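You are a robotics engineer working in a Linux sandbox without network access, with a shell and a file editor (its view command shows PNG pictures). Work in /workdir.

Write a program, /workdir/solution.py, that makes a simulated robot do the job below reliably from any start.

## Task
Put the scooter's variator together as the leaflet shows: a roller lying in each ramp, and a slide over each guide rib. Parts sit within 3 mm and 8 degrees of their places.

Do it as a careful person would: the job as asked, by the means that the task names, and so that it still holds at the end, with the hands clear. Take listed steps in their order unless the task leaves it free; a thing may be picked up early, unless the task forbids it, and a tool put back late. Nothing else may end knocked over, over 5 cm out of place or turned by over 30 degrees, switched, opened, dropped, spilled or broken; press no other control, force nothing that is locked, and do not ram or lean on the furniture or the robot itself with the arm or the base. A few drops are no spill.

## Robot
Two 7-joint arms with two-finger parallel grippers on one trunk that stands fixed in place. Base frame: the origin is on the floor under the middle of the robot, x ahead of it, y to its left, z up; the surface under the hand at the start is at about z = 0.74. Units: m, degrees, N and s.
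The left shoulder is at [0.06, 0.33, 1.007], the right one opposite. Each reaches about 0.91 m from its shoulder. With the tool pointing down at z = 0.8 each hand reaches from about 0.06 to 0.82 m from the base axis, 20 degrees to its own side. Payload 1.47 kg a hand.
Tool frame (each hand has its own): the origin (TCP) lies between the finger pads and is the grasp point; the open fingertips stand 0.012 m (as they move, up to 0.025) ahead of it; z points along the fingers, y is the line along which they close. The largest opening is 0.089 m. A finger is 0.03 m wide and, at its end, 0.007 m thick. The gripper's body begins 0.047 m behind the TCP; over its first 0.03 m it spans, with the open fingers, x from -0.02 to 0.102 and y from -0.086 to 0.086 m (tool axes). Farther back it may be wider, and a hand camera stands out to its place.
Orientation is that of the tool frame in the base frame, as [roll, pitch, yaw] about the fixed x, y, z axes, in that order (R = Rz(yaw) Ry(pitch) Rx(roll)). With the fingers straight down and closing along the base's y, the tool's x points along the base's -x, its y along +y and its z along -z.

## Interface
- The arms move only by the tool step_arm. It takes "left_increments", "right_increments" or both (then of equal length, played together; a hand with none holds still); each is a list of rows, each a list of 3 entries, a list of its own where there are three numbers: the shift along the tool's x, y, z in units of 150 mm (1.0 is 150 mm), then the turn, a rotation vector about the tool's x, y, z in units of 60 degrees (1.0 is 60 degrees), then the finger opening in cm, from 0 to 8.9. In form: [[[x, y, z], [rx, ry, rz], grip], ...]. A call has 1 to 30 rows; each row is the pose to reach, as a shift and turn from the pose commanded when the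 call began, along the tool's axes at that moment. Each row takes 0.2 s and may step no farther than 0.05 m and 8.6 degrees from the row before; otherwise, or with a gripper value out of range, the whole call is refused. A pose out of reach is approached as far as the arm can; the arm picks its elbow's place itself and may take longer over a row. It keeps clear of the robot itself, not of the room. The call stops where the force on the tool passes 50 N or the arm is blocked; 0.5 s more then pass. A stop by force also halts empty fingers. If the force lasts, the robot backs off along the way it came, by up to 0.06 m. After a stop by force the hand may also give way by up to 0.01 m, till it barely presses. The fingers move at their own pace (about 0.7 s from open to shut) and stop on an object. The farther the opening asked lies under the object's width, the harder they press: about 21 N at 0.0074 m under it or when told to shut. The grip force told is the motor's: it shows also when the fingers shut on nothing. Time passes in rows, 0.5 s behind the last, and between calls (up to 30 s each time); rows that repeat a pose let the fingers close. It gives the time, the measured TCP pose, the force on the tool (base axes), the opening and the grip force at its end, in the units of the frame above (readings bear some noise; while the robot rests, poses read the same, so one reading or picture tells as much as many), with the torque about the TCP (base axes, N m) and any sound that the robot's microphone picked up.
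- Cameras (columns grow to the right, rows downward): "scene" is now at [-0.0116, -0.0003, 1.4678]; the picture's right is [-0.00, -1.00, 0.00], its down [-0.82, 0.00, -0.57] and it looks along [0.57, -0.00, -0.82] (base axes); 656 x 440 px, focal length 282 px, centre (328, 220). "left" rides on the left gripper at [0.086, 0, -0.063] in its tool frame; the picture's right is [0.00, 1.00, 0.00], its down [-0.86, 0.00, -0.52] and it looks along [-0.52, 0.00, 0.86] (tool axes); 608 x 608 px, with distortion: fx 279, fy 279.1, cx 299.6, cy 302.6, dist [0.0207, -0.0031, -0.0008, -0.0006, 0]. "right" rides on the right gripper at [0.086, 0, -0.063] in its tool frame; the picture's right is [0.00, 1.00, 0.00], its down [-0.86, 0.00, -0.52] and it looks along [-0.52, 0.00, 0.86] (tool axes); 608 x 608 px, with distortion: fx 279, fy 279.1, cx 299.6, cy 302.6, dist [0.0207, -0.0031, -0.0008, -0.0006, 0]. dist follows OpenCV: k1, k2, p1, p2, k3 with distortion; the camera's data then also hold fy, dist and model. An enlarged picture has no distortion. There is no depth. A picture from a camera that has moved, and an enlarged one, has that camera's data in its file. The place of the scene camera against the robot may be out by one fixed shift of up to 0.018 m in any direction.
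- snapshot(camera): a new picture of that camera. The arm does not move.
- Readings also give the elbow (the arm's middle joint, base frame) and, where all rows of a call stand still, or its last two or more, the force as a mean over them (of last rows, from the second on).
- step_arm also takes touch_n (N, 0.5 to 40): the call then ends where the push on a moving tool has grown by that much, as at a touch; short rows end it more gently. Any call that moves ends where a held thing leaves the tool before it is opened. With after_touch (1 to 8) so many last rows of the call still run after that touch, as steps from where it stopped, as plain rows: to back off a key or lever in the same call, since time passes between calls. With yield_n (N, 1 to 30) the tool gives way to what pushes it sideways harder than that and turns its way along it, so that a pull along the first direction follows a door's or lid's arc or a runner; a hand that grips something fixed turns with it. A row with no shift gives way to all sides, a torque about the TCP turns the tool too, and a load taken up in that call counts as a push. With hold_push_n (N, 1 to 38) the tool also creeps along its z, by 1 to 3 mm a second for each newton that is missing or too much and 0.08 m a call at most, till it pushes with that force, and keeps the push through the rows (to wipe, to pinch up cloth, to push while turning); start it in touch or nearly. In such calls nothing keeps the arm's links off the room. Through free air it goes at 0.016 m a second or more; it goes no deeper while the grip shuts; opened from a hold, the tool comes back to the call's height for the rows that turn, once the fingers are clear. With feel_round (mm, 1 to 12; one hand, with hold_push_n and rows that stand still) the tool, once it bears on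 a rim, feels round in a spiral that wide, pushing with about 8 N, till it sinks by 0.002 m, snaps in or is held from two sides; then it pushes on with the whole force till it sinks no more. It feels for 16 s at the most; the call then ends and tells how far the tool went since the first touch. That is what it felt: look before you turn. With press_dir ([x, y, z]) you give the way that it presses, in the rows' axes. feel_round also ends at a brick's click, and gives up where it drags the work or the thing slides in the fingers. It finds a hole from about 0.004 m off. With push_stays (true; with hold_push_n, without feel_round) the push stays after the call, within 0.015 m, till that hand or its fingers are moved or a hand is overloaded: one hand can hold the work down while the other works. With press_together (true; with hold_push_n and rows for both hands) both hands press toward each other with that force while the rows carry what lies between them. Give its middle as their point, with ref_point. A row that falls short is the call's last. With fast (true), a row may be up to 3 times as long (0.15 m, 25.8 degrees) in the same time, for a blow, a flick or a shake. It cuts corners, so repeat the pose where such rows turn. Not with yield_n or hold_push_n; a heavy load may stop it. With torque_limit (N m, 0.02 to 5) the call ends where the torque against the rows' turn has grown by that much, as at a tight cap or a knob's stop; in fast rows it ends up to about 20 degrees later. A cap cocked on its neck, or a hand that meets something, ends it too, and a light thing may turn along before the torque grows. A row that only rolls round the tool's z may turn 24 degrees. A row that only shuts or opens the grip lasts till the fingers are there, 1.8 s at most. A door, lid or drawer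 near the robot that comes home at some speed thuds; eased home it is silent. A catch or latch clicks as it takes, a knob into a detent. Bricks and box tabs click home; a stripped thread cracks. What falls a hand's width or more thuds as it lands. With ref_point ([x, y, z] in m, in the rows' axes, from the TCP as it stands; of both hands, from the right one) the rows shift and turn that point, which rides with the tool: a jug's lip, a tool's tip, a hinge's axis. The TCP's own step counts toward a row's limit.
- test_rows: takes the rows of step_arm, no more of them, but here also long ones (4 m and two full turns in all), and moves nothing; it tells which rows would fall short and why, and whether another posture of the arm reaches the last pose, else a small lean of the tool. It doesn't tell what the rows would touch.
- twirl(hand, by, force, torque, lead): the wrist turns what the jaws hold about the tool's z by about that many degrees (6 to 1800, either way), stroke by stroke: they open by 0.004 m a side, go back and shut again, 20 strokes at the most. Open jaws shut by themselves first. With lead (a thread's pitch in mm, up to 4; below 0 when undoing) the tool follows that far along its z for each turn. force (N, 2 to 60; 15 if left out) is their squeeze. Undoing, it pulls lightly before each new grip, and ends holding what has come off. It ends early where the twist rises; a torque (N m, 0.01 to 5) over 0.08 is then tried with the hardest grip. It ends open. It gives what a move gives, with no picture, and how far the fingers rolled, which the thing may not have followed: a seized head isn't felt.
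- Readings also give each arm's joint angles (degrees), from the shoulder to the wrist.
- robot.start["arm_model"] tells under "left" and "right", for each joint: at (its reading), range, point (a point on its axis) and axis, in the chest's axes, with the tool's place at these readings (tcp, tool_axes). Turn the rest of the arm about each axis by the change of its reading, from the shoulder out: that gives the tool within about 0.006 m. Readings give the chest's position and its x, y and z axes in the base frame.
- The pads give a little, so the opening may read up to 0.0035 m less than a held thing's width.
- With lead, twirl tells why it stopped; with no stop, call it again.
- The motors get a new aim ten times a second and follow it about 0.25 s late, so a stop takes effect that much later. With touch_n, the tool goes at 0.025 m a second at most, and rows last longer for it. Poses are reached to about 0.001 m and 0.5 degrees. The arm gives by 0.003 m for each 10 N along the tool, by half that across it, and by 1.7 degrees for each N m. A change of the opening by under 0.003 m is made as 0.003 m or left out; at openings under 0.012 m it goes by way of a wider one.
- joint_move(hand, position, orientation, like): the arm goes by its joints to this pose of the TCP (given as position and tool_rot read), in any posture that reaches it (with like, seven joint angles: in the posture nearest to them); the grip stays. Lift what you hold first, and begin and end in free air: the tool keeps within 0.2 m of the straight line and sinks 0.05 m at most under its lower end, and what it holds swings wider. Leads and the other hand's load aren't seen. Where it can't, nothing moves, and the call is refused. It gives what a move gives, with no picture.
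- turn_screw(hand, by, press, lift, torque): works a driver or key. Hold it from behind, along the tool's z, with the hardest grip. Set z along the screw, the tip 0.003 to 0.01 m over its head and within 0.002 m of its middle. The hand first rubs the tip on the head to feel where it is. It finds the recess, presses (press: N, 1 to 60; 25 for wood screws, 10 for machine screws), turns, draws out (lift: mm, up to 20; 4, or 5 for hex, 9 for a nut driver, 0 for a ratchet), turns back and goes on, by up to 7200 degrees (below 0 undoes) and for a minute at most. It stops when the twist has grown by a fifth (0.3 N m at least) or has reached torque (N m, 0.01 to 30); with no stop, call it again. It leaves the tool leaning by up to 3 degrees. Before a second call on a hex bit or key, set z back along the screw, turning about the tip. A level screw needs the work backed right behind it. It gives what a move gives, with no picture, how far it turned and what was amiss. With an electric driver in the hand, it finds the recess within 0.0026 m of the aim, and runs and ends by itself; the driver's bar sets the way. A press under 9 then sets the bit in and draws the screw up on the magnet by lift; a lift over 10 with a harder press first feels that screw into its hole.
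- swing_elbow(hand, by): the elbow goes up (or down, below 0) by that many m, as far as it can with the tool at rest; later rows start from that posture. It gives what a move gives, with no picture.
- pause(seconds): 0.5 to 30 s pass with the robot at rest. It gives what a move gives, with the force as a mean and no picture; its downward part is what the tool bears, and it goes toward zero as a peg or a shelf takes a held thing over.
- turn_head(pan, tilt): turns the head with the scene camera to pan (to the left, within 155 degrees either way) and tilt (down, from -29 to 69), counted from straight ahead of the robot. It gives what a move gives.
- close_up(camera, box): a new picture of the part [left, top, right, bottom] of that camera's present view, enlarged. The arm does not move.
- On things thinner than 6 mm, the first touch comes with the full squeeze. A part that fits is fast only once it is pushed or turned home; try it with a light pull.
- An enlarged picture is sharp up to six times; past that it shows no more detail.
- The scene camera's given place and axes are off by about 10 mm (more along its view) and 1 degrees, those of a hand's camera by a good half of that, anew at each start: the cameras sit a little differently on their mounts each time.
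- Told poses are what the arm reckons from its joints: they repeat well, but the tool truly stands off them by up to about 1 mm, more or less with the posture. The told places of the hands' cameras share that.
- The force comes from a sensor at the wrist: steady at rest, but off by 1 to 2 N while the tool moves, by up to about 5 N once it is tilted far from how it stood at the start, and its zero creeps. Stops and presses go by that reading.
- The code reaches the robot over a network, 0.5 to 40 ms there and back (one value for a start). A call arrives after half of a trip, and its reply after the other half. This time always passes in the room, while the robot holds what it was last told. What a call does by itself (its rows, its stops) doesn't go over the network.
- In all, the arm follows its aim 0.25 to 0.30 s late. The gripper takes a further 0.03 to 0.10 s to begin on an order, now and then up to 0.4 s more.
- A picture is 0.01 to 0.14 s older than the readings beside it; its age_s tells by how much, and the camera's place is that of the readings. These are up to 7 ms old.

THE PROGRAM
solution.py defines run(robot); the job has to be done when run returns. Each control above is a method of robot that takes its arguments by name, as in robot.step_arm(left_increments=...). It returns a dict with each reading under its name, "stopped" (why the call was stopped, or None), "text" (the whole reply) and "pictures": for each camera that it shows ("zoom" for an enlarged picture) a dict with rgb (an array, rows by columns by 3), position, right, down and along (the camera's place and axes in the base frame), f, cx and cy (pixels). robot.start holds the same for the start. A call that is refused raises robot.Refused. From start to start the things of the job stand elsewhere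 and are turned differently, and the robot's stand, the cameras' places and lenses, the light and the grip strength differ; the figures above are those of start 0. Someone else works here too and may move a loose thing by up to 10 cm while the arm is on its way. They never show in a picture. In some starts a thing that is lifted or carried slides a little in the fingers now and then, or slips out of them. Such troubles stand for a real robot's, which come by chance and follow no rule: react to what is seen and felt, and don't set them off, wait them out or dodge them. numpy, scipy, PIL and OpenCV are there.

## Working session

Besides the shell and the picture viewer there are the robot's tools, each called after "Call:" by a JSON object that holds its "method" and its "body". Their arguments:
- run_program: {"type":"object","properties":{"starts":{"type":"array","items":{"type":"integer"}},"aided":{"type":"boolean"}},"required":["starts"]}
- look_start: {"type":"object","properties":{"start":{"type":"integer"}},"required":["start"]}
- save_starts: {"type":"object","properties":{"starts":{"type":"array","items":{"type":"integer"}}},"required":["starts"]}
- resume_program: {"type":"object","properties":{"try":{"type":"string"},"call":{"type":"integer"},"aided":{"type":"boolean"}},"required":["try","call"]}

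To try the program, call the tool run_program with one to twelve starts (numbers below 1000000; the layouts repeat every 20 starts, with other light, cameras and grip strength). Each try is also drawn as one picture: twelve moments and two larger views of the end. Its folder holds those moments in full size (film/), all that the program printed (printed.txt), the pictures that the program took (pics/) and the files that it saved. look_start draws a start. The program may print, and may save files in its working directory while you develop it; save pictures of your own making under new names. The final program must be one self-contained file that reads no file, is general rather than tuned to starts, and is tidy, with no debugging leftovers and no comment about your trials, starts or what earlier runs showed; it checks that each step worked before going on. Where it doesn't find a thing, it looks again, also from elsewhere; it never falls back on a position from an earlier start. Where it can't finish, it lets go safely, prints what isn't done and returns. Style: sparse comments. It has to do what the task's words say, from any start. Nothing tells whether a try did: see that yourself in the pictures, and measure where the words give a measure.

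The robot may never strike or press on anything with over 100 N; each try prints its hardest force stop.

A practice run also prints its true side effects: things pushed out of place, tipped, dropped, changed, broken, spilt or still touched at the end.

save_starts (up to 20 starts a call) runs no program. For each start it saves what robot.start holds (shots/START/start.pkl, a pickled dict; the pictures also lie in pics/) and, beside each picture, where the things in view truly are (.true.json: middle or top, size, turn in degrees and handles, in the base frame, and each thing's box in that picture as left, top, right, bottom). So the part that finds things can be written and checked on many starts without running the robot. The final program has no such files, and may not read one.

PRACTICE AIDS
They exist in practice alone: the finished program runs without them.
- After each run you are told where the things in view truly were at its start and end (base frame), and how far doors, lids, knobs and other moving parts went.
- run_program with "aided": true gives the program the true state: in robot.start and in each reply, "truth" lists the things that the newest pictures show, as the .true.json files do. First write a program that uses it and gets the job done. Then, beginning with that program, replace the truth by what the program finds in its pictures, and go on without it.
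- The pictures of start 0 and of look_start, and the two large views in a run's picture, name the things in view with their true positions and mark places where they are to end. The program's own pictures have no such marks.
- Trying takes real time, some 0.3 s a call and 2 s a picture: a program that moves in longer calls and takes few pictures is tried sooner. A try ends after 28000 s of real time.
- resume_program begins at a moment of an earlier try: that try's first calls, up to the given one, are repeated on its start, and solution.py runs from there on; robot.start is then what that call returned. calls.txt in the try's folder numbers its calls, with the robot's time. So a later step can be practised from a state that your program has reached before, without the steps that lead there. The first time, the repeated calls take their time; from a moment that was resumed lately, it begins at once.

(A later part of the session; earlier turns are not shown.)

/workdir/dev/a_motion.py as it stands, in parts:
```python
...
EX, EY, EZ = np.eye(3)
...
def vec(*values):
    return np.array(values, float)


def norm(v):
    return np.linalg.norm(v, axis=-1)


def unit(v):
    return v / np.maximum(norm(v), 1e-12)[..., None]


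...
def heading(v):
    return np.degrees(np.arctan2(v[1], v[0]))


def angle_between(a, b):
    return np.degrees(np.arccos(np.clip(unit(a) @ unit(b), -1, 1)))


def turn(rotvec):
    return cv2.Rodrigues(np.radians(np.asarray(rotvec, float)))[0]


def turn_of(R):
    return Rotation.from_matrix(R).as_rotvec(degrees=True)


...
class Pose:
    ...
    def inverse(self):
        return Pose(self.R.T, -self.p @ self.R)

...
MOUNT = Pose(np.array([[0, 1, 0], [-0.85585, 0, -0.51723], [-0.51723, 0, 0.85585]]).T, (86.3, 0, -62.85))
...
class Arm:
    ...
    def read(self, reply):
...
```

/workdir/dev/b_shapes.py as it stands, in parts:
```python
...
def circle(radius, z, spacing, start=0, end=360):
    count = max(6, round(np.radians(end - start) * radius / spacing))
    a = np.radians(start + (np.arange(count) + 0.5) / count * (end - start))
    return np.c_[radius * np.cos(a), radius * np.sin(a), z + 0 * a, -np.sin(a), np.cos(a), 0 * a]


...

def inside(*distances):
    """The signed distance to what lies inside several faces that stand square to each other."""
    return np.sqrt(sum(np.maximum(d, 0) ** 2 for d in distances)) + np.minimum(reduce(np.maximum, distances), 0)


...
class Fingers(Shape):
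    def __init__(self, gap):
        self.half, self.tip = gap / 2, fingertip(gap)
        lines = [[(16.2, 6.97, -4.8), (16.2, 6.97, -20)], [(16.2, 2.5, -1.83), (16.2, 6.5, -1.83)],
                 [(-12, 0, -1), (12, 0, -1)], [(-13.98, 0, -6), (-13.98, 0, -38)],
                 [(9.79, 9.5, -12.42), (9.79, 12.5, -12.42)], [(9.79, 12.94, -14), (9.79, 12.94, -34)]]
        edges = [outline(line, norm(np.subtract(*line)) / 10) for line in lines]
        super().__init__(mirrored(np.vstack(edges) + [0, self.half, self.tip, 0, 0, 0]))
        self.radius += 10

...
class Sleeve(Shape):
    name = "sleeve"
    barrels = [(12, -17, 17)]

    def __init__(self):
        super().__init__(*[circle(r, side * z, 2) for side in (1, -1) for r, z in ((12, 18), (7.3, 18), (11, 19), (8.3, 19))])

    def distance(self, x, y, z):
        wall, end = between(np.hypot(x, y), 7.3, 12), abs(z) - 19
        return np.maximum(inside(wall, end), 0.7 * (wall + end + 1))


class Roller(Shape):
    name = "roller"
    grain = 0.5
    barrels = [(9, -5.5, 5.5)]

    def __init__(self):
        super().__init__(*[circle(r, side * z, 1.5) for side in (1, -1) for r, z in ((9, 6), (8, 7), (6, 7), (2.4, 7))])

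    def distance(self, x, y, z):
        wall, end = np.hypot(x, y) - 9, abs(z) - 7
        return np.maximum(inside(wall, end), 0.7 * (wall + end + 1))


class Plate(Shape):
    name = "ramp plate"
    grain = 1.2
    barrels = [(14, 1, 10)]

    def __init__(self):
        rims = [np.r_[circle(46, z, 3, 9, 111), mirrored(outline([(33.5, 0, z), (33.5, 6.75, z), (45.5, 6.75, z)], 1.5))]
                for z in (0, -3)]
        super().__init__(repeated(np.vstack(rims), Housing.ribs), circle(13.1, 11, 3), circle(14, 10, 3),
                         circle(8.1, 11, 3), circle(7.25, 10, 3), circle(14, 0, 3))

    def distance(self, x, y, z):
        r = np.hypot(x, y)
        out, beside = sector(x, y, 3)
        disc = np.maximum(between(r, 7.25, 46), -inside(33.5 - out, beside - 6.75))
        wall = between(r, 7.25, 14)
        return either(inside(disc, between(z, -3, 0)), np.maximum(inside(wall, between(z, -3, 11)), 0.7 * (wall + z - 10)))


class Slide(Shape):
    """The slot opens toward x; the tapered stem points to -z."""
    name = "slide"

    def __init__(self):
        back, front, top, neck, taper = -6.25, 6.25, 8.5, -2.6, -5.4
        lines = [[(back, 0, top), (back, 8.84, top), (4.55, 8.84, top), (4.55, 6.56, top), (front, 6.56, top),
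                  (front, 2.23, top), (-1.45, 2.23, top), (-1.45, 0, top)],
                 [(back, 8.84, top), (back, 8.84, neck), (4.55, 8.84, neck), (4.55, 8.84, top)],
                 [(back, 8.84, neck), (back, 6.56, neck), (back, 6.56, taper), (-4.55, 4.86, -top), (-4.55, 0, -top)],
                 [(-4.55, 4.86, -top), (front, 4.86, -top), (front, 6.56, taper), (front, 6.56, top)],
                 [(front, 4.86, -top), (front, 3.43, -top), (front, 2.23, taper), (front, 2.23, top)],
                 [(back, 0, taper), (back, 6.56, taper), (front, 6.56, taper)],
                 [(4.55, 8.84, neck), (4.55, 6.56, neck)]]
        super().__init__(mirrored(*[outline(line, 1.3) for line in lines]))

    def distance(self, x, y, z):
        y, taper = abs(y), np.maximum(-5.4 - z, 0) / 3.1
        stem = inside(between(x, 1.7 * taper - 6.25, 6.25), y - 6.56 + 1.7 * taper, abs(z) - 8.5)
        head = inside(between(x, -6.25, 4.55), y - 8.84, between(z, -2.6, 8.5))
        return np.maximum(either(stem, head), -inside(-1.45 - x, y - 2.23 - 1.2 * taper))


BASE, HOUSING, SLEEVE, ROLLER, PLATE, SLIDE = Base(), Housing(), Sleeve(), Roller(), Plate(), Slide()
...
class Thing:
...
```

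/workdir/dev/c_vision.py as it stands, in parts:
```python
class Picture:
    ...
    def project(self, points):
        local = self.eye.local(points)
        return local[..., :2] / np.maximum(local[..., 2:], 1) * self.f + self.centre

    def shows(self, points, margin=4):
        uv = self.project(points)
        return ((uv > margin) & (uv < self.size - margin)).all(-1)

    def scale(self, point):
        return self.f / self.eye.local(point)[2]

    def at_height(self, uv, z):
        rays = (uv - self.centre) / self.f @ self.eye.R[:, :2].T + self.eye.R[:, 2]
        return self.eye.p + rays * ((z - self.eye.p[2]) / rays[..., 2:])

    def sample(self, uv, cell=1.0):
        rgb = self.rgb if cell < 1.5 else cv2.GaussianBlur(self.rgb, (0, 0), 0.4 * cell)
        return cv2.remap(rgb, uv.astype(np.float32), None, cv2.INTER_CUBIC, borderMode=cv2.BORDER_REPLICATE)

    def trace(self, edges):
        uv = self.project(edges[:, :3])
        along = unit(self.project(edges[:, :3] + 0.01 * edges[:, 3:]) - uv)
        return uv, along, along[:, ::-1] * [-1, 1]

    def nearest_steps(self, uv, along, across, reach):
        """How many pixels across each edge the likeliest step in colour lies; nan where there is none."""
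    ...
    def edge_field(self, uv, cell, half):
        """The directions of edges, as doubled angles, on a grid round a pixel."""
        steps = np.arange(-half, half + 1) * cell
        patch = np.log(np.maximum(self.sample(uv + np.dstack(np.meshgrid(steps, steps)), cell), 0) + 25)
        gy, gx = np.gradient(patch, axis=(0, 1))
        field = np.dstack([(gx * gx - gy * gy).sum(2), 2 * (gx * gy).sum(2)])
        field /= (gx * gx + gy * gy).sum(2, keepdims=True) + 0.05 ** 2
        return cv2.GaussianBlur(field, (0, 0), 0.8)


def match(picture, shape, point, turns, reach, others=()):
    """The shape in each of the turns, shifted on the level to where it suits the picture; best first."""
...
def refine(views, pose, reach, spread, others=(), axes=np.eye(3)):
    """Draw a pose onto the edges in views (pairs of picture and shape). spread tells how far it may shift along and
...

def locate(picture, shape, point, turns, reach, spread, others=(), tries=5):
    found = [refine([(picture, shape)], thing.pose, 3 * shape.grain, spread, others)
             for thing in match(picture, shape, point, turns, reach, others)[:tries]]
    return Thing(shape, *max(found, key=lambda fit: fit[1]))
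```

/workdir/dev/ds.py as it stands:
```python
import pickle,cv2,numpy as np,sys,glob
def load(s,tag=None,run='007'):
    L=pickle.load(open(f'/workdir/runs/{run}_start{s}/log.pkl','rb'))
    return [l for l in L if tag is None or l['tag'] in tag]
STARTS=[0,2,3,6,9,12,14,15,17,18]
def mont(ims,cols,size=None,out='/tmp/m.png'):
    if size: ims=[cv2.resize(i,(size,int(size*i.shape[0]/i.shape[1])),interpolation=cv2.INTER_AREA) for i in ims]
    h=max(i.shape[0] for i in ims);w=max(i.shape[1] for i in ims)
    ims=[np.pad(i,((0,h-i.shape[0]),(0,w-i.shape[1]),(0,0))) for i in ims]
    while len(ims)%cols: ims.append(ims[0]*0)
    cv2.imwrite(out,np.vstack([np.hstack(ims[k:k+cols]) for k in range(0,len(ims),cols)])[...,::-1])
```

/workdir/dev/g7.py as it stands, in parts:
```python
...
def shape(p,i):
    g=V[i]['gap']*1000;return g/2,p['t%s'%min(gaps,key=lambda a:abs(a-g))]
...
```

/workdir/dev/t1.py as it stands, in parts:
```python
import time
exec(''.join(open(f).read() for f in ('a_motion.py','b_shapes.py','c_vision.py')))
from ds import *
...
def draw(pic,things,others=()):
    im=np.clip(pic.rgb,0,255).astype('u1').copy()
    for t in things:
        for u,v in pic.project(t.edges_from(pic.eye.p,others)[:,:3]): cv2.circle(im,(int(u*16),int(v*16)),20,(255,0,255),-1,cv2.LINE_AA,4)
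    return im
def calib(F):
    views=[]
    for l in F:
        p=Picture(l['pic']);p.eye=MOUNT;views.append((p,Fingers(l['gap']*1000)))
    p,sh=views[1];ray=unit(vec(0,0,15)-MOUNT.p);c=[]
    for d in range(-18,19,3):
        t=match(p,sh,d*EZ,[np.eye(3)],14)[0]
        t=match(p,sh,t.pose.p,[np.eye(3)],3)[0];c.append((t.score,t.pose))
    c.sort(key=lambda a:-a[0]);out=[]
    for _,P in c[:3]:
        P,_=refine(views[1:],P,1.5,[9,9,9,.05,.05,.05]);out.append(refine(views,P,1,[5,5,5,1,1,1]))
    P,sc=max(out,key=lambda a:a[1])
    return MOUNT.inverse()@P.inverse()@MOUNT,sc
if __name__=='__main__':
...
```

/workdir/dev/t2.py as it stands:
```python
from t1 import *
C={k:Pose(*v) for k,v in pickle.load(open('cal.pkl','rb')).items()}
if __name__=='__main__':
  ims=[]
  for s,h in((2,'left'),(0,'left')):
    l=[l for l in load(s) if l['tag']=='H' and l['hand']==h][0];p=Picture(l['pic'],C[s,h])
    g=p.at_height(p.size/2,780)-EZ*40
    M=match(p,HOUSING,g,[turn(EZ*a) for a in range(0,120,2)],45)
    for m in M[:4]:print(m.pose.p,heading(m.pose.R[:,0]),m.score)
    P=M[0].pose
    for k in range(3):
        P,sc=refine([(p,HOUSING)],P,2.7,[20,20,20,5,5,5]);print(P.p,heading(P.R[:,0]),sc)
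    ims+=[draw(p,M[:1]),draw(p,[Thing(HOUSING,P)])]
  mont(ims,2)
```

View /tmp/m.png

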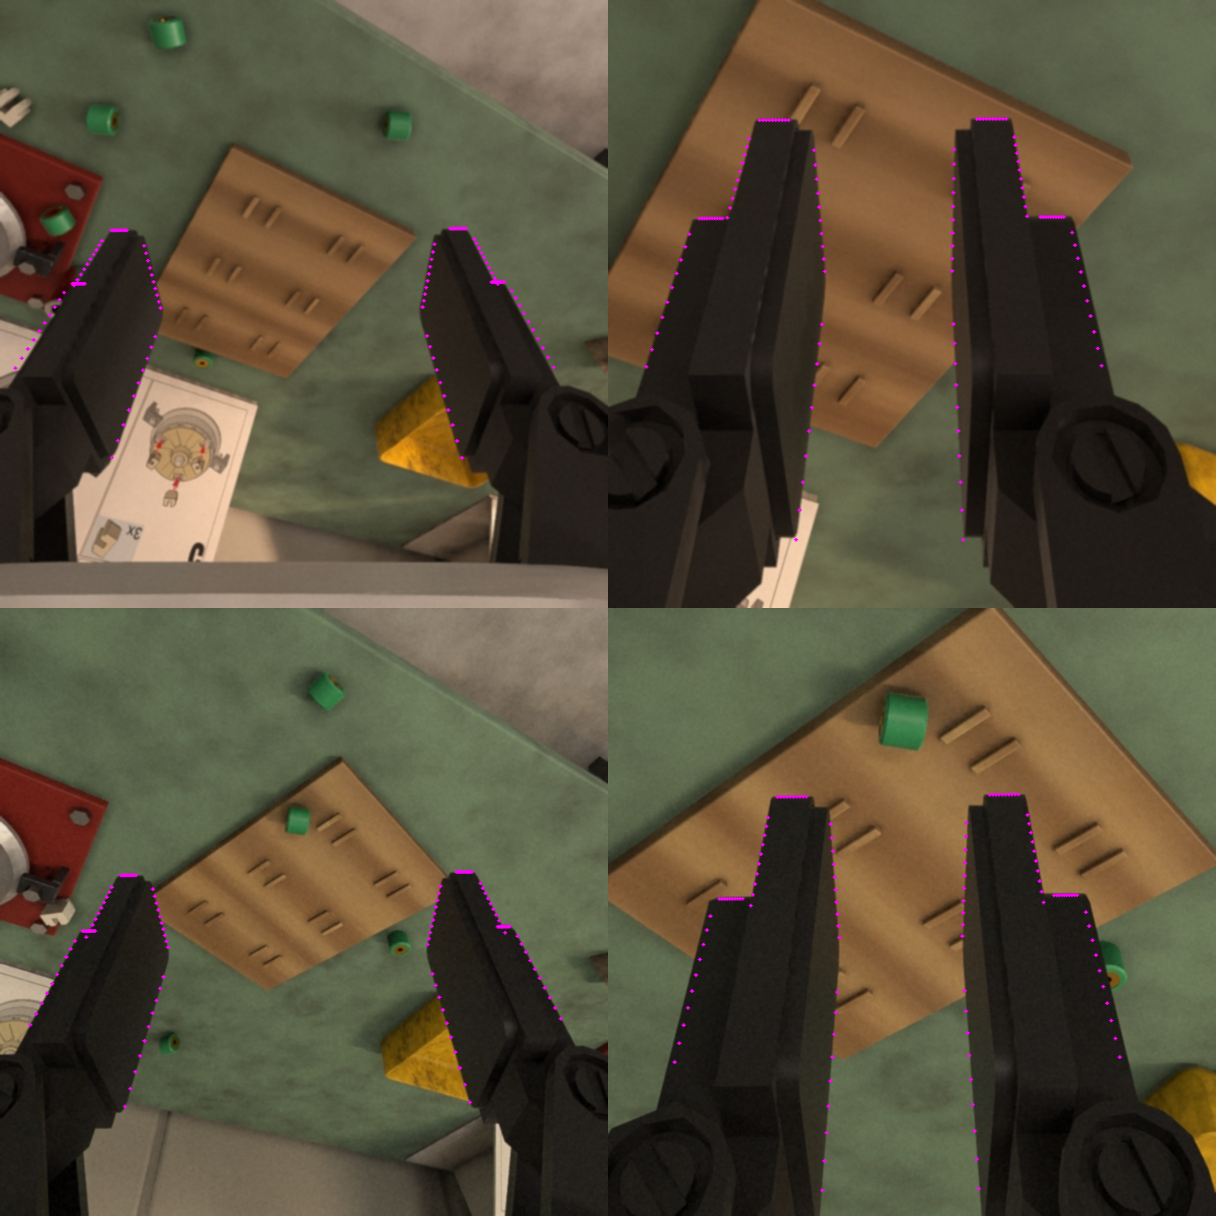

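```bash
cd /workdir/dev && cat ../runs/007_start14/printed.txt | cut -c1-200; cat > t3.py <<'E'
from t2 import *
res=[]
for s in STARTS:
  for h in('left','right'):
    r=[]
    for l in load(s,['F']):
        if l['hand']==h:
            p=Picture(l['pic']);p.eye=MOUNT@C[s,h];E=Fingers(l['gap']*1000).edges
            m=p.nearest_steps(*p.trace(E),5)/[p.scale(e) for e in E[:,:3]]
            m=m.reshape(2,6,10);r.append(np.nanmedian(np.concatenate([m[0],-m[1]],1),1))
    res.append(r)
res=np.array(res);print(np.nanmedian(res,0));print(np.nanstd(res,0));print(res[4])
s,h=14,'left'
l=[l for l in load(s) if l['tag']=='H' and l['hand']==h][0];p=Picture(l['pic'],C[s,h])
g=p.at_height(p.size/2,780)-EZ*40
for dz in (0,-3,-6):
    H=locate(p,HOUSING,g+dz*EZ,[turn(EZ*a) for a in range(0,120,4)],45,[20,20,20,5,5,5],tries=3);print(H.pose.p,heading(H.pose.R[:,0]),H.score)
print((p.told@MOUNT.inverse()).p,l['p'])
ims=[draw(p,[H])]
for l in load(s,['F'])[:2]:
    p=Picture(l['pic']);p.eye=MOUNT@C[s,h];ims.append(draw(p,[Thing(Fingers(l['gap']*1000),Pose())]))
mont(ims,3,450)
E
python3 t3.py
```

```text
[564.  120.5 780. ]
[[-0.    0.11  0.    0.01 -0.05  0.04]
 [ 0.01 -0.    0.02 -0.03  0.01 -0.33]]
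[[0.12 0.06 0.13 0.07 0.05 0.14]
 [0.06 0.03 0.05 0.05 0.04 0.18]]
[[ 0.51  0.17 -0.52  0.29 -0.03  0.65]
 [ 0.02 -0.01 -0.   -0.03  0.03 -0.14]]
[538.89 117.82 733.61] 90.09382639324815 0.6961110377952392
[538.99 117.89 733.44] 30.101597266006443 0.8580670784817772
[538.99 117.9  733.43] 30.102276776849365 0.8597499050837636
[540.63 102.05 909.87] [0.54 0.1  0.92]
```

View /tmp/m.png

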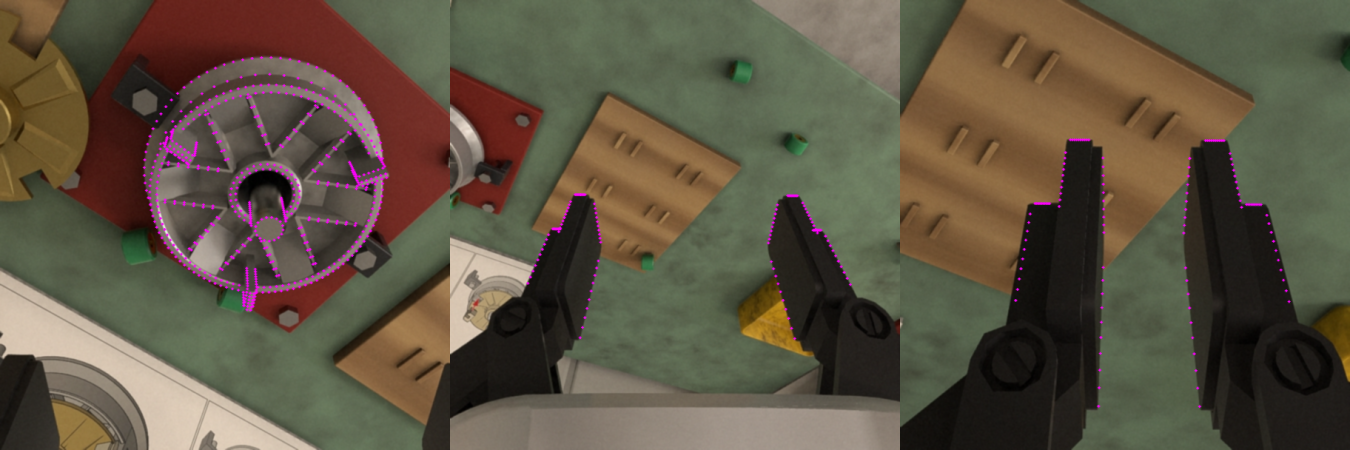

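```bash
cd /workdir/dev && cat > t3.py <<'E'
from t2 import *
D=[]
for s in STARTS:
  for l in load(s,['F','H','P']):
    T=Picture(l['pic']).told@MOUNT.inverse();d=T.p-l['p']*1000;D.append(norm(d))
    if norm(d)>1.3: print(s,l['tag'],l['hand'],d,turn_of(T.R@l['R'].T),l['q'],l['pic'].get('age_s'))
print(np.percentile(D,[50,90,99]),len(D))
E
python3 t3.py; grep -n "" ../runs/007_start14/calls.txt | sed -n 12,18p | cut -c1-260; ls ../runs/007_start14
```

```text
14 F left [ 2.93  1.29 -4.97] [-0.04 -0.05  0.02] [  37.2  -34.5  -27.5  150.9  -17.1   61.5 -127.7] 0.043
14 F left [ 2.92  1.68 -4.97] [-0.02  0.    0.05] [  37.2  -34.1  -27.3  150.7  -17.4   61.5 -127.5] 0.048
14 H left [ 3.03  1.65 -5.13] [0.03 0.04 0.08] [  46.9   15.2  -23.3  108.1    7.6   58.  -122.5] 0.039
14 P left [ 2.53  2.21 -5.2 ] [-0.    0.05  0.03] [  45.1   24.3  -27.7   99.6   12.6   59.4 -114.7] 0.046
14 P left [ 2.41  2.25 -4.89] [-0.08  0.    0.02] [  32.5  -43.1  -29.2  164.   -23.3   57.4 -103.3] 0.045
14 P left [-0.69  2.9  -5.  ] [-0.04  0.01 -0.  ] [ 21.1 -24.1 -32.3 153.  -16.4  49.1 -71.8] 0.049
14 P left [ 0.3   2.81 -4.93] [0.01 0.03 0.08] [ 27.3  16.3 -31.  111.6   9.9  54.5 -95.3] 0.04
14 P left [ 3.3   0.57 -5.09] [-0.05 -0.02  0.01] [  47.2   -7.7  -10.   140.1   -1.6   47.8 -125.6] 0.048
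[0.53 0.78 6.14] 149
12:12 11.2 s step_arm
13:13 11.2 s close_up
14:14 14.2 s step_arm
15:15 14.2 s close_up
16:16 16.2 s step_arm
17:17 16.2 s close_up
18:18 19.6 s step_arm
calls.txt
film
film.png
log.pkl
pics
printed.txt
solution.py
```

```bash
cd /workdir/dev
python3 - <<'E'
s=open('b_shapes.py').read()
s=s.replace("[(9.79, 12.94, -14), (9.79, 12.94, -34)]","[(8.6, 13.7, -14), (8.6, 13.7, -34)]")
s=s.replace('''def inside(*distances):''','''def spun(leans, step, period=360):
    return [turn(EZ * yaw) @ turn(lean) for lean in leans for yaw in range(0, period, step)]


def inside(*distances):''')
s=s.replace('''    barrels = [(12, -17, 17)]
''','''    barrels = [(12, -17, 17)]
    turns = [np.eye(3)] + spun([EX * 90], 10, 180) + spun([EX * 22], 45) + spun([EX * 45, EX * 70], 20)
''').replace('''    barrels = [(9, -5.5, 5.5)]
''','''    barrels = [(9, -5.5, 5.5)]
    turns = Sleeve.turns
''').replace('''    barrels = [(14, 1, 10)]
''','''    barrels = [(14, 1, 10)]
    turns = spun([0 * EX], 6, 120) + [R @ turn(EZ * a) for R in spun([EX * 12], 60) for a in range(0, 120, 6)]
''').replace('''    name = "slide"
''','''    name = "slide"
    turns = spun([EY * a for a in (0, 90, 180, 270)] + [EX * 90, EX * 270], 12)
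''')
open('b_shapes.py','w').write(s)
s=open('t1.py').read()
s=s.replace("    return MOUNT.inverse()@P.inverse()@MOUNT,sc","    TM=Pose(F[0]['R'],F[0]['p']*1000).inverse()@Picture(F[0]['pic']).told\n    return TM.inverse()@P.inverse()@MOUNT,sc")
open('t1.py','w').write(s)
E
python3 t1.py | cut -d']' -f3-; cat > t4.py <<'E'
from t2 import *
SH={'green roller':ROLLER,'white slide':SLIDE,'steel sleeve':SLEEVE,'ramp plate':PLATE}
rows=[]
for s in STARTS:
  for l in load(s,['P']):
    t=l['part'];sh=SH[t['name']];p=Picture(l['pic'],C[s,l['hand']]);t0=time.time()
    g=p.at_height(p.size/2,{SLEEVE:758}.get(sh,752))
    T=locate(p,sh,g,sh.turns,22,[10,10,10,15,15,15]);c=np.array(t['centre'])*1000
    q=T.pose(vec(0,0,4)) if sh is PLATE else T.pose.p
    im=draw(p,[T]);k=int(sh.radius*2.3*p.scale(q));im=cv2.resize(cv2.getRectSubPix(im,(k,k),tuple(p.project(q))),(150,150),interpolation=cv2.INTER_AREA)
    rows.append((sh.name,s,round(T.score,2),q-c,round(angle_between(T.pose.R[:,2],EZ)),t['tilt'],round(time.time()-t0,1),im))
rows.sort(key=lambda r:r[:2])
for n in SH.values():
    R=[r for r in rows if r[0]==n.name];d=np.array([r[3] for r in R]);print(n.name,np.median(d,0),d.std(0),sorted(float(r[2]) for r in R),R[0][6])
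    for r in R:
        if norm(r[3])>3 or r[2]<.6: print('  ',*r[:7])
mont([r[-1] for r in rows],10)
E
python3 t4.py
```

```text
 0.9 | H [536.04 -35.69 740.07] [-0.09  0.37] 30.17 0.82 0.5 0.8
 0.89 | H [538.07 -34.99 740.37] [-0.33 -0.36] 29.98 0.76 0.5 0.7
 0.88 | H [586.93  64.8  739.59] [ 0.09 -0.03] 30.07 0.82 0.5 0.8
 0.83 | H [586.59  65.44 739.02] [-0.14  0.15] 29.91 0.85 0.5 1.0
 0.82 | H [537.67 -83.97 739.63] [ 0.31 -0.17] 30.18 0.79 0.5 0.7
 0.87 | H [535.8  -84.19 739.57] [0.17 0.54] 29.98 0.87 0.5 1.0
 0.9 | H [634.63  63.56 739.43] [-0.3   0.69] 30.14 0.82 0.5 0.8
 0.88 | H [637.36  64.6  739.17] [-0.01  0.18] 30.0 0.83 0.5 1.0
 0.87 | H [537.64 115.83 739.29] [ 0.2  -0.12] 30.09 0.87 0.5 0.7
 0.86 | H [537.48 114.23 738.8 ] [-0.22  0.01] 29.87 0.86 0.5 0.9
 0.91 | H [486.65  14.95 739.49] [0.12 0.09] 30.05 0.78 0.4 0.8
 0.92 | H [486.2   14.68 739.76] [-0.17  0.4 ] 29.89 0.78 0.4 0.8
 0.9 | H [536.49 116.48 738.44] [0.24 0.12] 30.01 0.86 0.5 1.1
 0.91 | H [536.53 115.07 739.31] [-0.05  0.18] 30.0 0.83 0.4 0.8
 0.87 | H [484.8  -34.88 738.96] [-0.02  0.61] 30.13 0.83 0.5 0.7
 0.92 | H [485.2  -34.4  739.01] [0.14 0.64] 29.99 0.85 0.4 0.7
 0.88 | H [436.54 -35.96 739.65] [-0.07  0.2 ] 30.0 0.79 0.4 0.6
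 0.92 | H [436.86 -35.72 739.25] [-0.1   0.22] 29.93 0.83 0.4 0.6
 0.84 | H [635.82 -35.37 738.98] [-0.17  0.45] 30.06 0.83 0.5 1.0
 0.89 | H [635.27 -34.35 739.47] [0.08 0.48] 29.94 0.78 0.5 0.8
roller [-0.21 -0.23 -0.69] [3.3  4.08 1.93] [0.73, 0.8, 0.83, 0.84, 0.84, 0.85, 0.86, 0.86, 0.87, 0.88, 0.88, 0.89, 0.89, 0.89, 0.89, 0.89, 0.89, 0.89, 0.89, 0.9, 0.9, 0.9, 0.9, 0.9, 0.9, 0.9, 0.91, 0.91, 0.91, 0.91, 0.91, 0.91, 0.92, 0.92, 0.92, 0.92, 0.92, 0.94, 0.94, 0.94] 0.4
   roller 2 0.92 [17.92 16.45  0.68] 74 79 0.3
   roller 3 0.8 [ 1.95  0.29 -2.45] 88 0 0.3
   roller 14 0.88 [-0.69  1.73 -2.52] 92 0 0.3
   roller 15 0.92 [ -9.61 -19.16 -12.33] 1 0 0.4
slide [-0.56 -0.    0.24] [0.72 0.79 0.57] [0.86, 0.86, 0.87, 0.88, 0.89, 0.9, 0.91, 0.91, 0.92, 0.92, 0.93, 0.93, 0.93, 0.93, 0.94, 0.94, 0.94, 0.94, 0.94, 0.94, 0.95, 0.95, 0.95, 0.96, 0.96, 0.97, 0.97, 0.97, 0.97] 0.8
   slide 6 0.93 [-1.18 -2.76  0.87] 1 0 0.8
sleeve [ 0.4   0.07 -0.46] [0.79 0.82 1.02] [0.37, 0.76, 0.79, 0.81, 0.83, 0.84, 0.85, 0.86, 0.9, 0.91] 0.5
   sleeve 18 0.37 [ 1.73 -0.89  2.66] 65 74 0.4
ramp plate [-0.17  0.26 -0.28] [0.66 0.78 0.47] [0.83, 0.85, 0.87, 0.88, 0.88, 0.9, 0.9, 0.91, 0.91, 0.93] 0.8
```

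View /tmp/m.png

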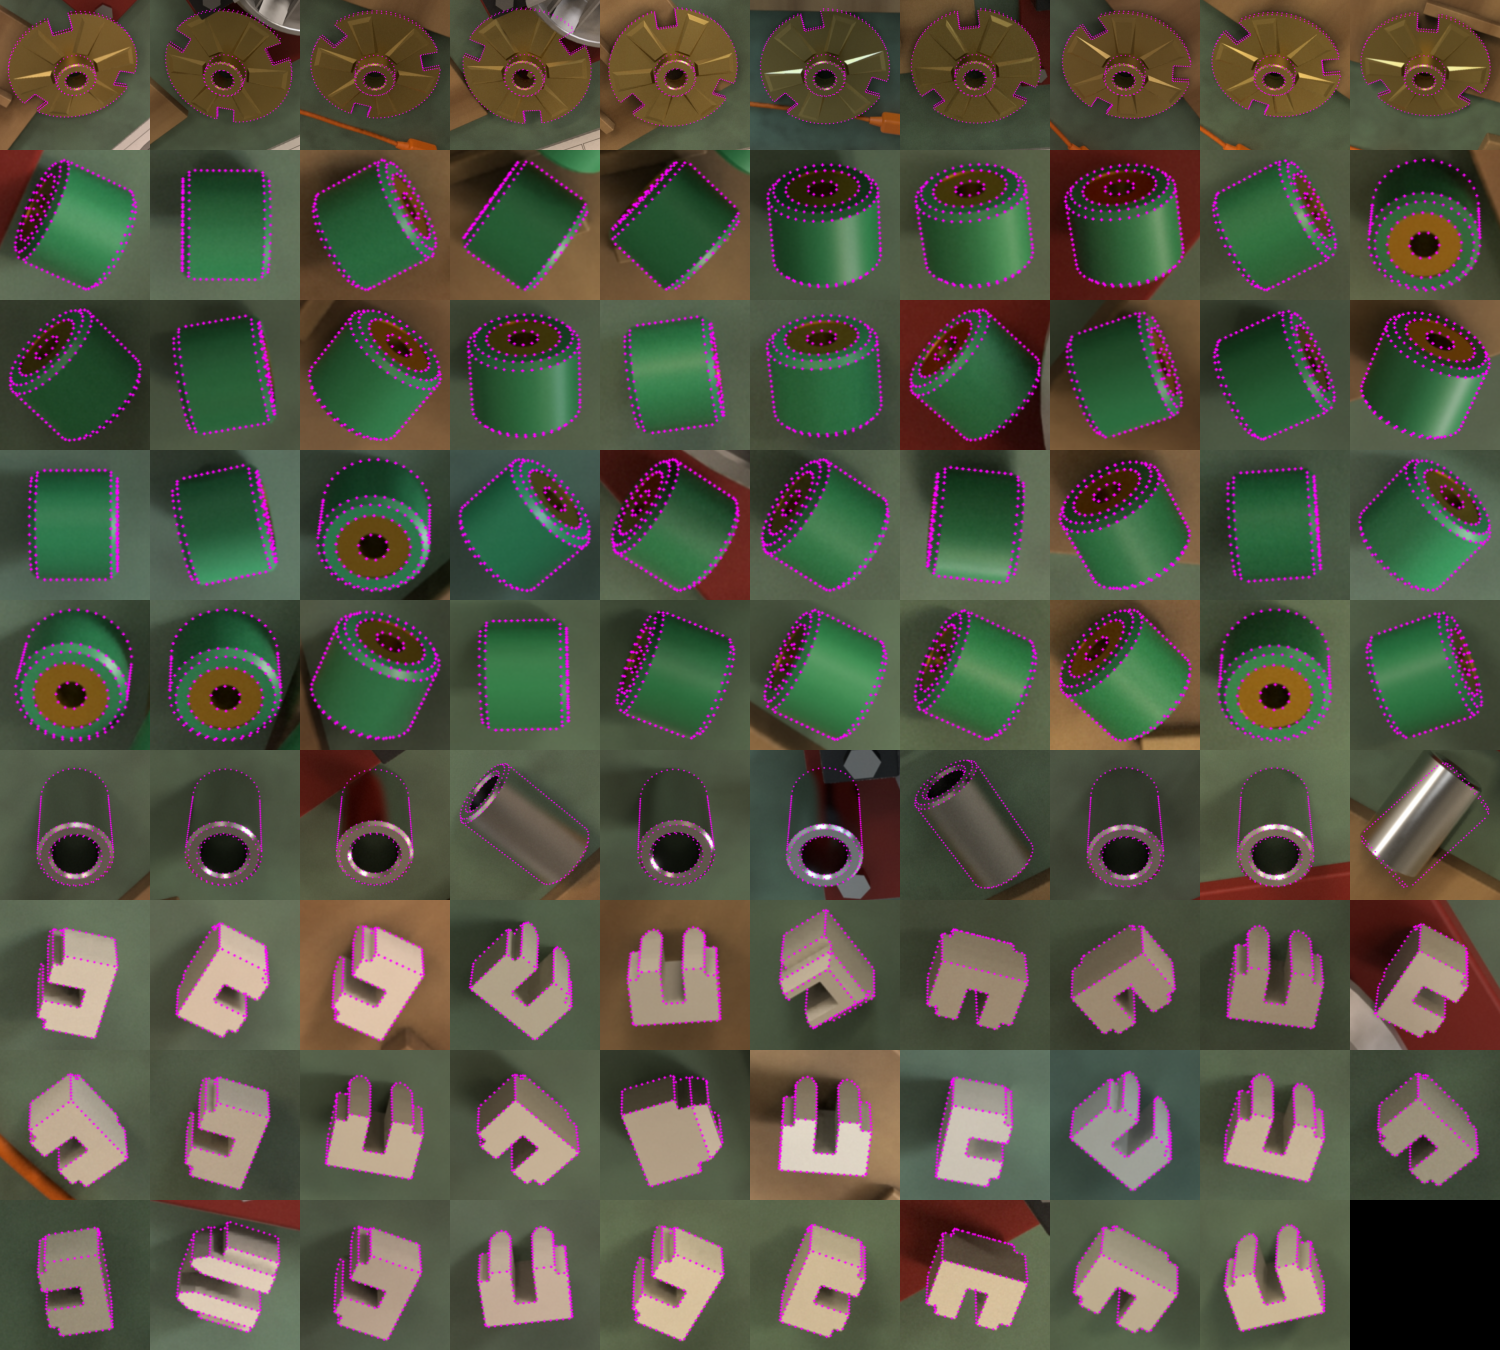

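```bash
cd /workdir/dev && python3 - <<'E'
s=open('c_vision.py').read()
s=s.replace('''        field /= (gx * gx + gy * gy).sum(2, keepdims=True) + 0.05 ** 2
''','''        energy = (gx * gx + gy * gy).sum(2)
        field /= (0.4 * energy + 0.6 * cv2.GaussianBlur(energy, (0, 0), 2) + 0.05 ** 2)[..., None]
''')
a=s.index("def locate(")
s=s[:a]+'''def locate(picture, shape, point, turns, reach, spread, others=(), tries=12):
    best = Thing(shape, Pose(None, point))
    for count, thing in enumerate(match(picture, shape, point, turns, reach, others)[:tries]):
        thing = match(picture, shape, thing.pose.p, [thing.pose.R], 5 * shape.grain, others)[0]
        pose, score = refine([(picture, shape)], thing.pose, 3 * shape.grain, spread, others)
        if score > best.score:
            best = Thing(shape, pose, score)
        if count >= 3 and best.score > 0.75:
            break
    return best
'''
open('c_vision.py','w').write(s)
E
python3 t4.py | cut -c1-200; cat > t5.py <<'E'
from t2 import *
HP={0:(536.7,-35),2:(586.7,65),3:(536.7,-85),6:(636.7,65),9:(536.7,115),12:(486.7,15),14:(536.7,115),15:(486.7,-35),17:(436.7,-35),18:(636.7,-35)}
def scal(s):
    l=load(s,['base'])[0];p=Picture(l['pic']);g=p.at_height(p.size/2,750)-EZ*10
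    H=max((locate(p,HOUSING,g+dz*EZ,spun([0*EX],4,120),70,[30,30,30,5,5,5],tries=3) for dz in(-15,15)),key=lambda t:t.score)
    T=Pose(turn(EZ*30),HP[s]+(740,));return p.told.inverse()@T@H.pose.inverse()@p.eye,H.score
if __name__=='__main__':
  S={};ims=[]
  for s in STARTS:
    c,sc=scal(s);S[s]=(c.R,c.p);P=[Picture(l['pic'],c) for l in load(s,['tile'])];tr=load(s,['wide'])[0]['truth']
    def col(pts):
        pts=np.array(pts);p=max(P,key=lambda p:p.shows(pts,10).sum());v=np.median(p.sample(p.project(pts)[None])[0],0);return v
    mat=np.median(P[1].rgb[80:250].reshape(-1,3),0)
    out={'mat':mat}
    for t in tr:
        q=np.array(t['centre'])*1000
        if t['name']=='ramp plate': out['plate']=col(q+circle(30,0,5)[:,:3])
        if t['name']=='white slide': out['slide']=col(q+circle(5,4,2)[:,:3])
        if t['name']=='green roller': out['roll']=col(q+circle(4,5,2)[:,:3])
        if t['name']=='steel sleeve': out['slv']=col(q+circle(9.5,19 if t['tilt']<20 else 0,2)[:,:3])
    out['wood']=col(vec(HP[s][0]-40,HP[s][1]+200,749)+circle(40,0,5)[:,:3])
    print(s,round(sc,2),c.p.round(0),turn_of(c.R).round(1),*[f'{k} {v[1]:.0f} {np.log(v[0]/v[1]):.2f} {np.log(v[2]/v[1]):.2f} |' for k,v in sorted(out.items())])
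    w=Picture(load(s,['wide'])[0]['pic'],c);X,Y=np.meshgrid(np.arange(1100,130,-3),np.arange(700,-700,-3),indexing='ij')
    ims.append(np.clip(w.sample(w.project(np.dstack([X,Y+HP[s][1],0*X+740]))),0,255).astype('u1'))
  pickle.dump(S,open('scal.pkl','wb'));mont(ims[:9],3)
E
python3 t5.py
```

```text
roller [-0.22 -0.06 -0.69] [2.94 2.72 0.72] [0.73, 0.8, 0.83, 0.84, 0.84, 0.85, 0.85, 0.87, 0.87, 0.88, 0.88, 0.88, 0.89, 0.89, 0.89, 0.89, 0.89, 0.89, 0.89, 0.89, 0.89, 0.9, 0.9, 0.9, 0.9, 0.9, 0.9, 
   roller 2 0.92 [17.92 16.45  0.67] 74 79 0.3
   roller 3 0.8 [ 1.87  0.34 -2.37] 89 0 0.3
   roller 14 0.88 [-0.69  1.73 -2.52] 92 0 0.3
slide [-0.56  0.    0.23] [0.72 0.79 0.58] [0.86, 0.86, 0.86, 0.88, 0.89, 0.9, 0.91, 0.91, 0.92, 0.92, 0.93, 0.93, 0.93, 0.93, 0.94, 0.94, 0.94, 0.94, 0.94, 0.94, 0.95, 0.95, 0.95, 0.96, 0.96, 0.97, 0
   slide 6 0.93 [-1.18 -2.76  0.88] 1 0 0.7
sleeve [-0.05  0.07 -0.5 ] [0.7  0.82 0.74] [0.73, 0.75, 0.79, 0.8, 0.82, 0.84, 0.85, 0.86, 0.9, 0.91] 0.4
ramp plate [-0.17  0.26 -0.27] [0.66 0.78 0.47] [0.83, 0.85, 0.87, 0.88, 0.88, 0.89, 0.9, 0.91, 0.91, 0.93] 0.7
0 0.81 [-2. -1. 17.] [ 0.2 -0.3  0.6] mat 120 -0.12 -0.20 | plate 94 0.21 -0.64 | roll 141 -0.71 -0.43 | slide 181 0.08 -0.13 | slv 96 0.08 -0.09 | wood 103 0.27 -0.39 |
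2 0.79 [-8. -1. 16.] [-0.5 -0.8  0.1] mat 99 -0.08 -0.25 | plate 71 0.25 -0.75 | roll 103 -0.74 -0.57 | slide 157 0.11 -0.19 | slv 85 0.08 -0.18 | wood 95 0.31 -0.45 |
3 0.81 [10. 11. -6.] [ 1.1 -1.1 -0.1] mat 87 -0.11 -0.27 | plate 77 0.24 -0.74 | roll 84 -0.95 -0.58 | slide 152 0.07 -0.17 | slv 84 0.09 -0.14 | wood 78 0.30 -0.46 |
6 0.77 [ 5. 16.  5.] [ 0.5  0.2 -0. ] mat 87 -0.03 -0.22 | plate 78 0.27 -0.77 | roll 85 -0.83 -0.56 | slide 159 0.11 -0.18 | slv 88 0.14 -0.18 | wood 90 0.33 -0.52 |
9 0.77 [-11.  15.   3.] [ 0.5 -0.2  0.5] mat 88 -0.13 -0.25 | plate 71 0.21 -0.72 | roll 97 -0.73 -0.51 | slide 151 0.07 -0.17 | slv 86 0.06 -0.11 | wood 76 0.24 -0.47 |
12 0.85 [-12.   3.  18.] [0.5 0.1 0. ] mat 105 -0.15 -0.19 | plate 82 0.19 -0.62 | roll 114 -0.91 -0.45 | slide 160 0.06 -0.11 | slv 105 0.03 -0.05 | wood 109 0.23 -0.34 |
14 0.78 [ 3. 20. 15.] [-0.2 -0.2  0.8] mat 114 -0.13 -0.23 | plate 90 0.22 -0.69 | roll 131 -0.72 -0.48 | slide 120 0.09 -0.19 | slv 98 0.07 -0.14 | wood 108 0.27 -0.44 |
15 0.85 [-10.  12.  30.] [ 0.6 -0.2  0.2] mat 103 -0.13 -0.22 | plate 92 0.20 -0.62 | roll 98 -0.84 -0.44 | slide 191 0.05 -0.10 | slv 100 0.03 -0.07 | wood 102 0.24 -0.38 |
17 0.82 [-10.   1.   5.] [ 0.  -0.2  0.2] mat 102 -0.03 -0.34 | plate 97 0.26 -0.72 | roll 124 -0.69 -0.51 | slide 212 0.09 -0.18 | slv 110 0.09 -0.17 | wood 104 0.32 -0.49 |
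18 0.76 [-8.  5. 41.] [ 0.7 -0.2 -0.3] mat 87 -0.10 -0.25 | plate 76 0.24 -0.77 | roll 103 -0.86 -0.60 | slide 164 0.09 -0.18 | slv 84 0.09 -0.17 | wood 89 0.32 -0.52 |
```

View /tmp/m.png

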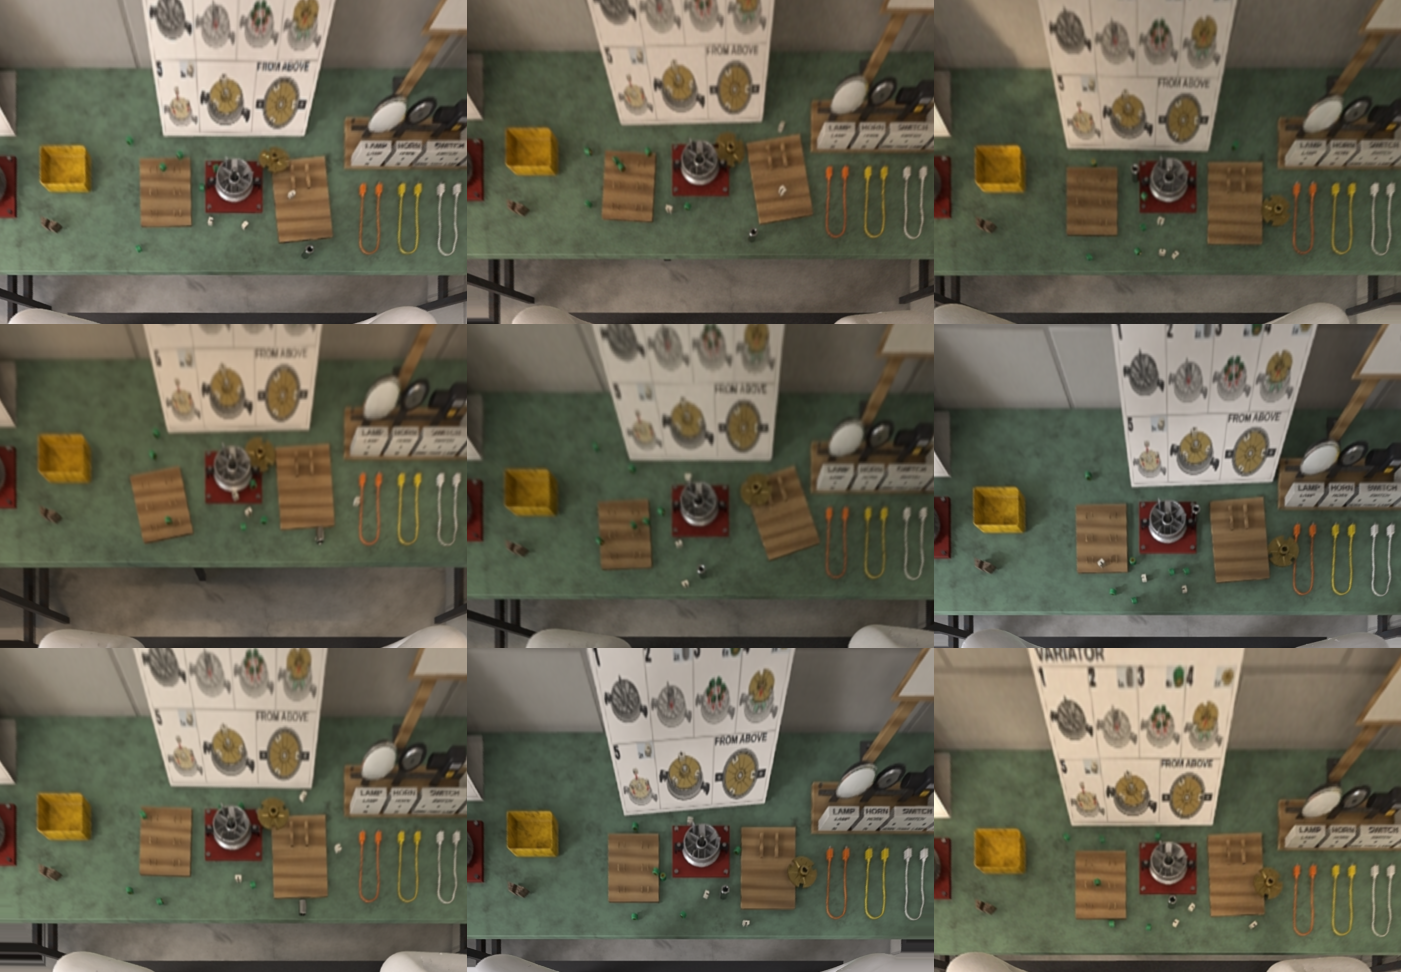

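```bash
cd /workdir/dev && cat > t6.py <<'E'
from t5 import *
from scipy.optimize import least_squares
S={k:Pose(*v) for k,v in pickle.load(open('scal.pkl','rb')).items()}
if __name__=='__main__':
  for s in STARTS:
    w=Picture(load(s,['wide'])[0]['pic'],S[s]);g=w.rgb[...,1]
    u,v=w.project(vec(HP[s][0]+230,HP[s][1],850)).astype(int);top=np.percentile(g[v-30:v+30,u-30:u+30],80)
    m=cv2.morphologyEx((g>.82*top).astype('u1'),cv2.MORPH_CLOSE,np.ones((3,3)))
    c=[c for c in cv2.findContours(m,cv2.RETR_EXTERNAL,cv2.CHAIN_APPROX_SIMPLE)[0] if cv2.pointPolygonTest(c,(int(u),int(v)),False)>0]
    if not c: continue
    q=cv2.approxPolyDP(cv2.convexHull(c[0]),6,True)[:,0].astype(float)
    if len(q)!=4: continue
    q=q[np.argsort(q[:,1])];t=q[:2][np.argsort(q[:2,0])];b=q[2:][np.argsort(q[2:,0])]
    B=w.at_height(b,742);d=unit(B[1]-B[0]);n=np.cross(EZ,d)
    r=least_squares(lambda x:(w.project(B+x[0]*n+x[1]*EZ)-t).ravel(),[100,200])
    print(s,B.mean(0)[:2]-HP[s],round(norm(B[1]-B[0])),round(heading(n),1),r.x,round(norm(r.x)),round(heading(r.x),1),abs(r.fun).max().round(1))
E
python3 t6.py
```

```text
0 [160.25   2.42] 417 -0.9 [141.37 263.88] 299 61.8 0.3
2 [148.49  28.4 ] 418 1.4 [155.92 256.83] 300 58.7 0.4
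6 [146.48 -12.45] 416 0.8 [141.29 263.56] 299 61.8 0.5
9 [161.43   2.36] 418 -0.1 [153.42 255.68] 298 59.0 0.6
12 [ 134.07 -100.83] 416 2.1 [142.25 262.6 ] 299 61.6 0.6
14 [150.42 -19.61] 417 -1.2 [143.89 260.64] 298 61.1 1.1
15 [131.08  20.75] 419 4.8 [146.55 262.66] 301 60.8 1.1
17 [135.15  77.79] 416 -0.2 [139.52 263.39] 298 62.1 0.4
18 [142.1 -56.9] 420 -1.7 [147.14 260.87] 300 60.6 0.3
```

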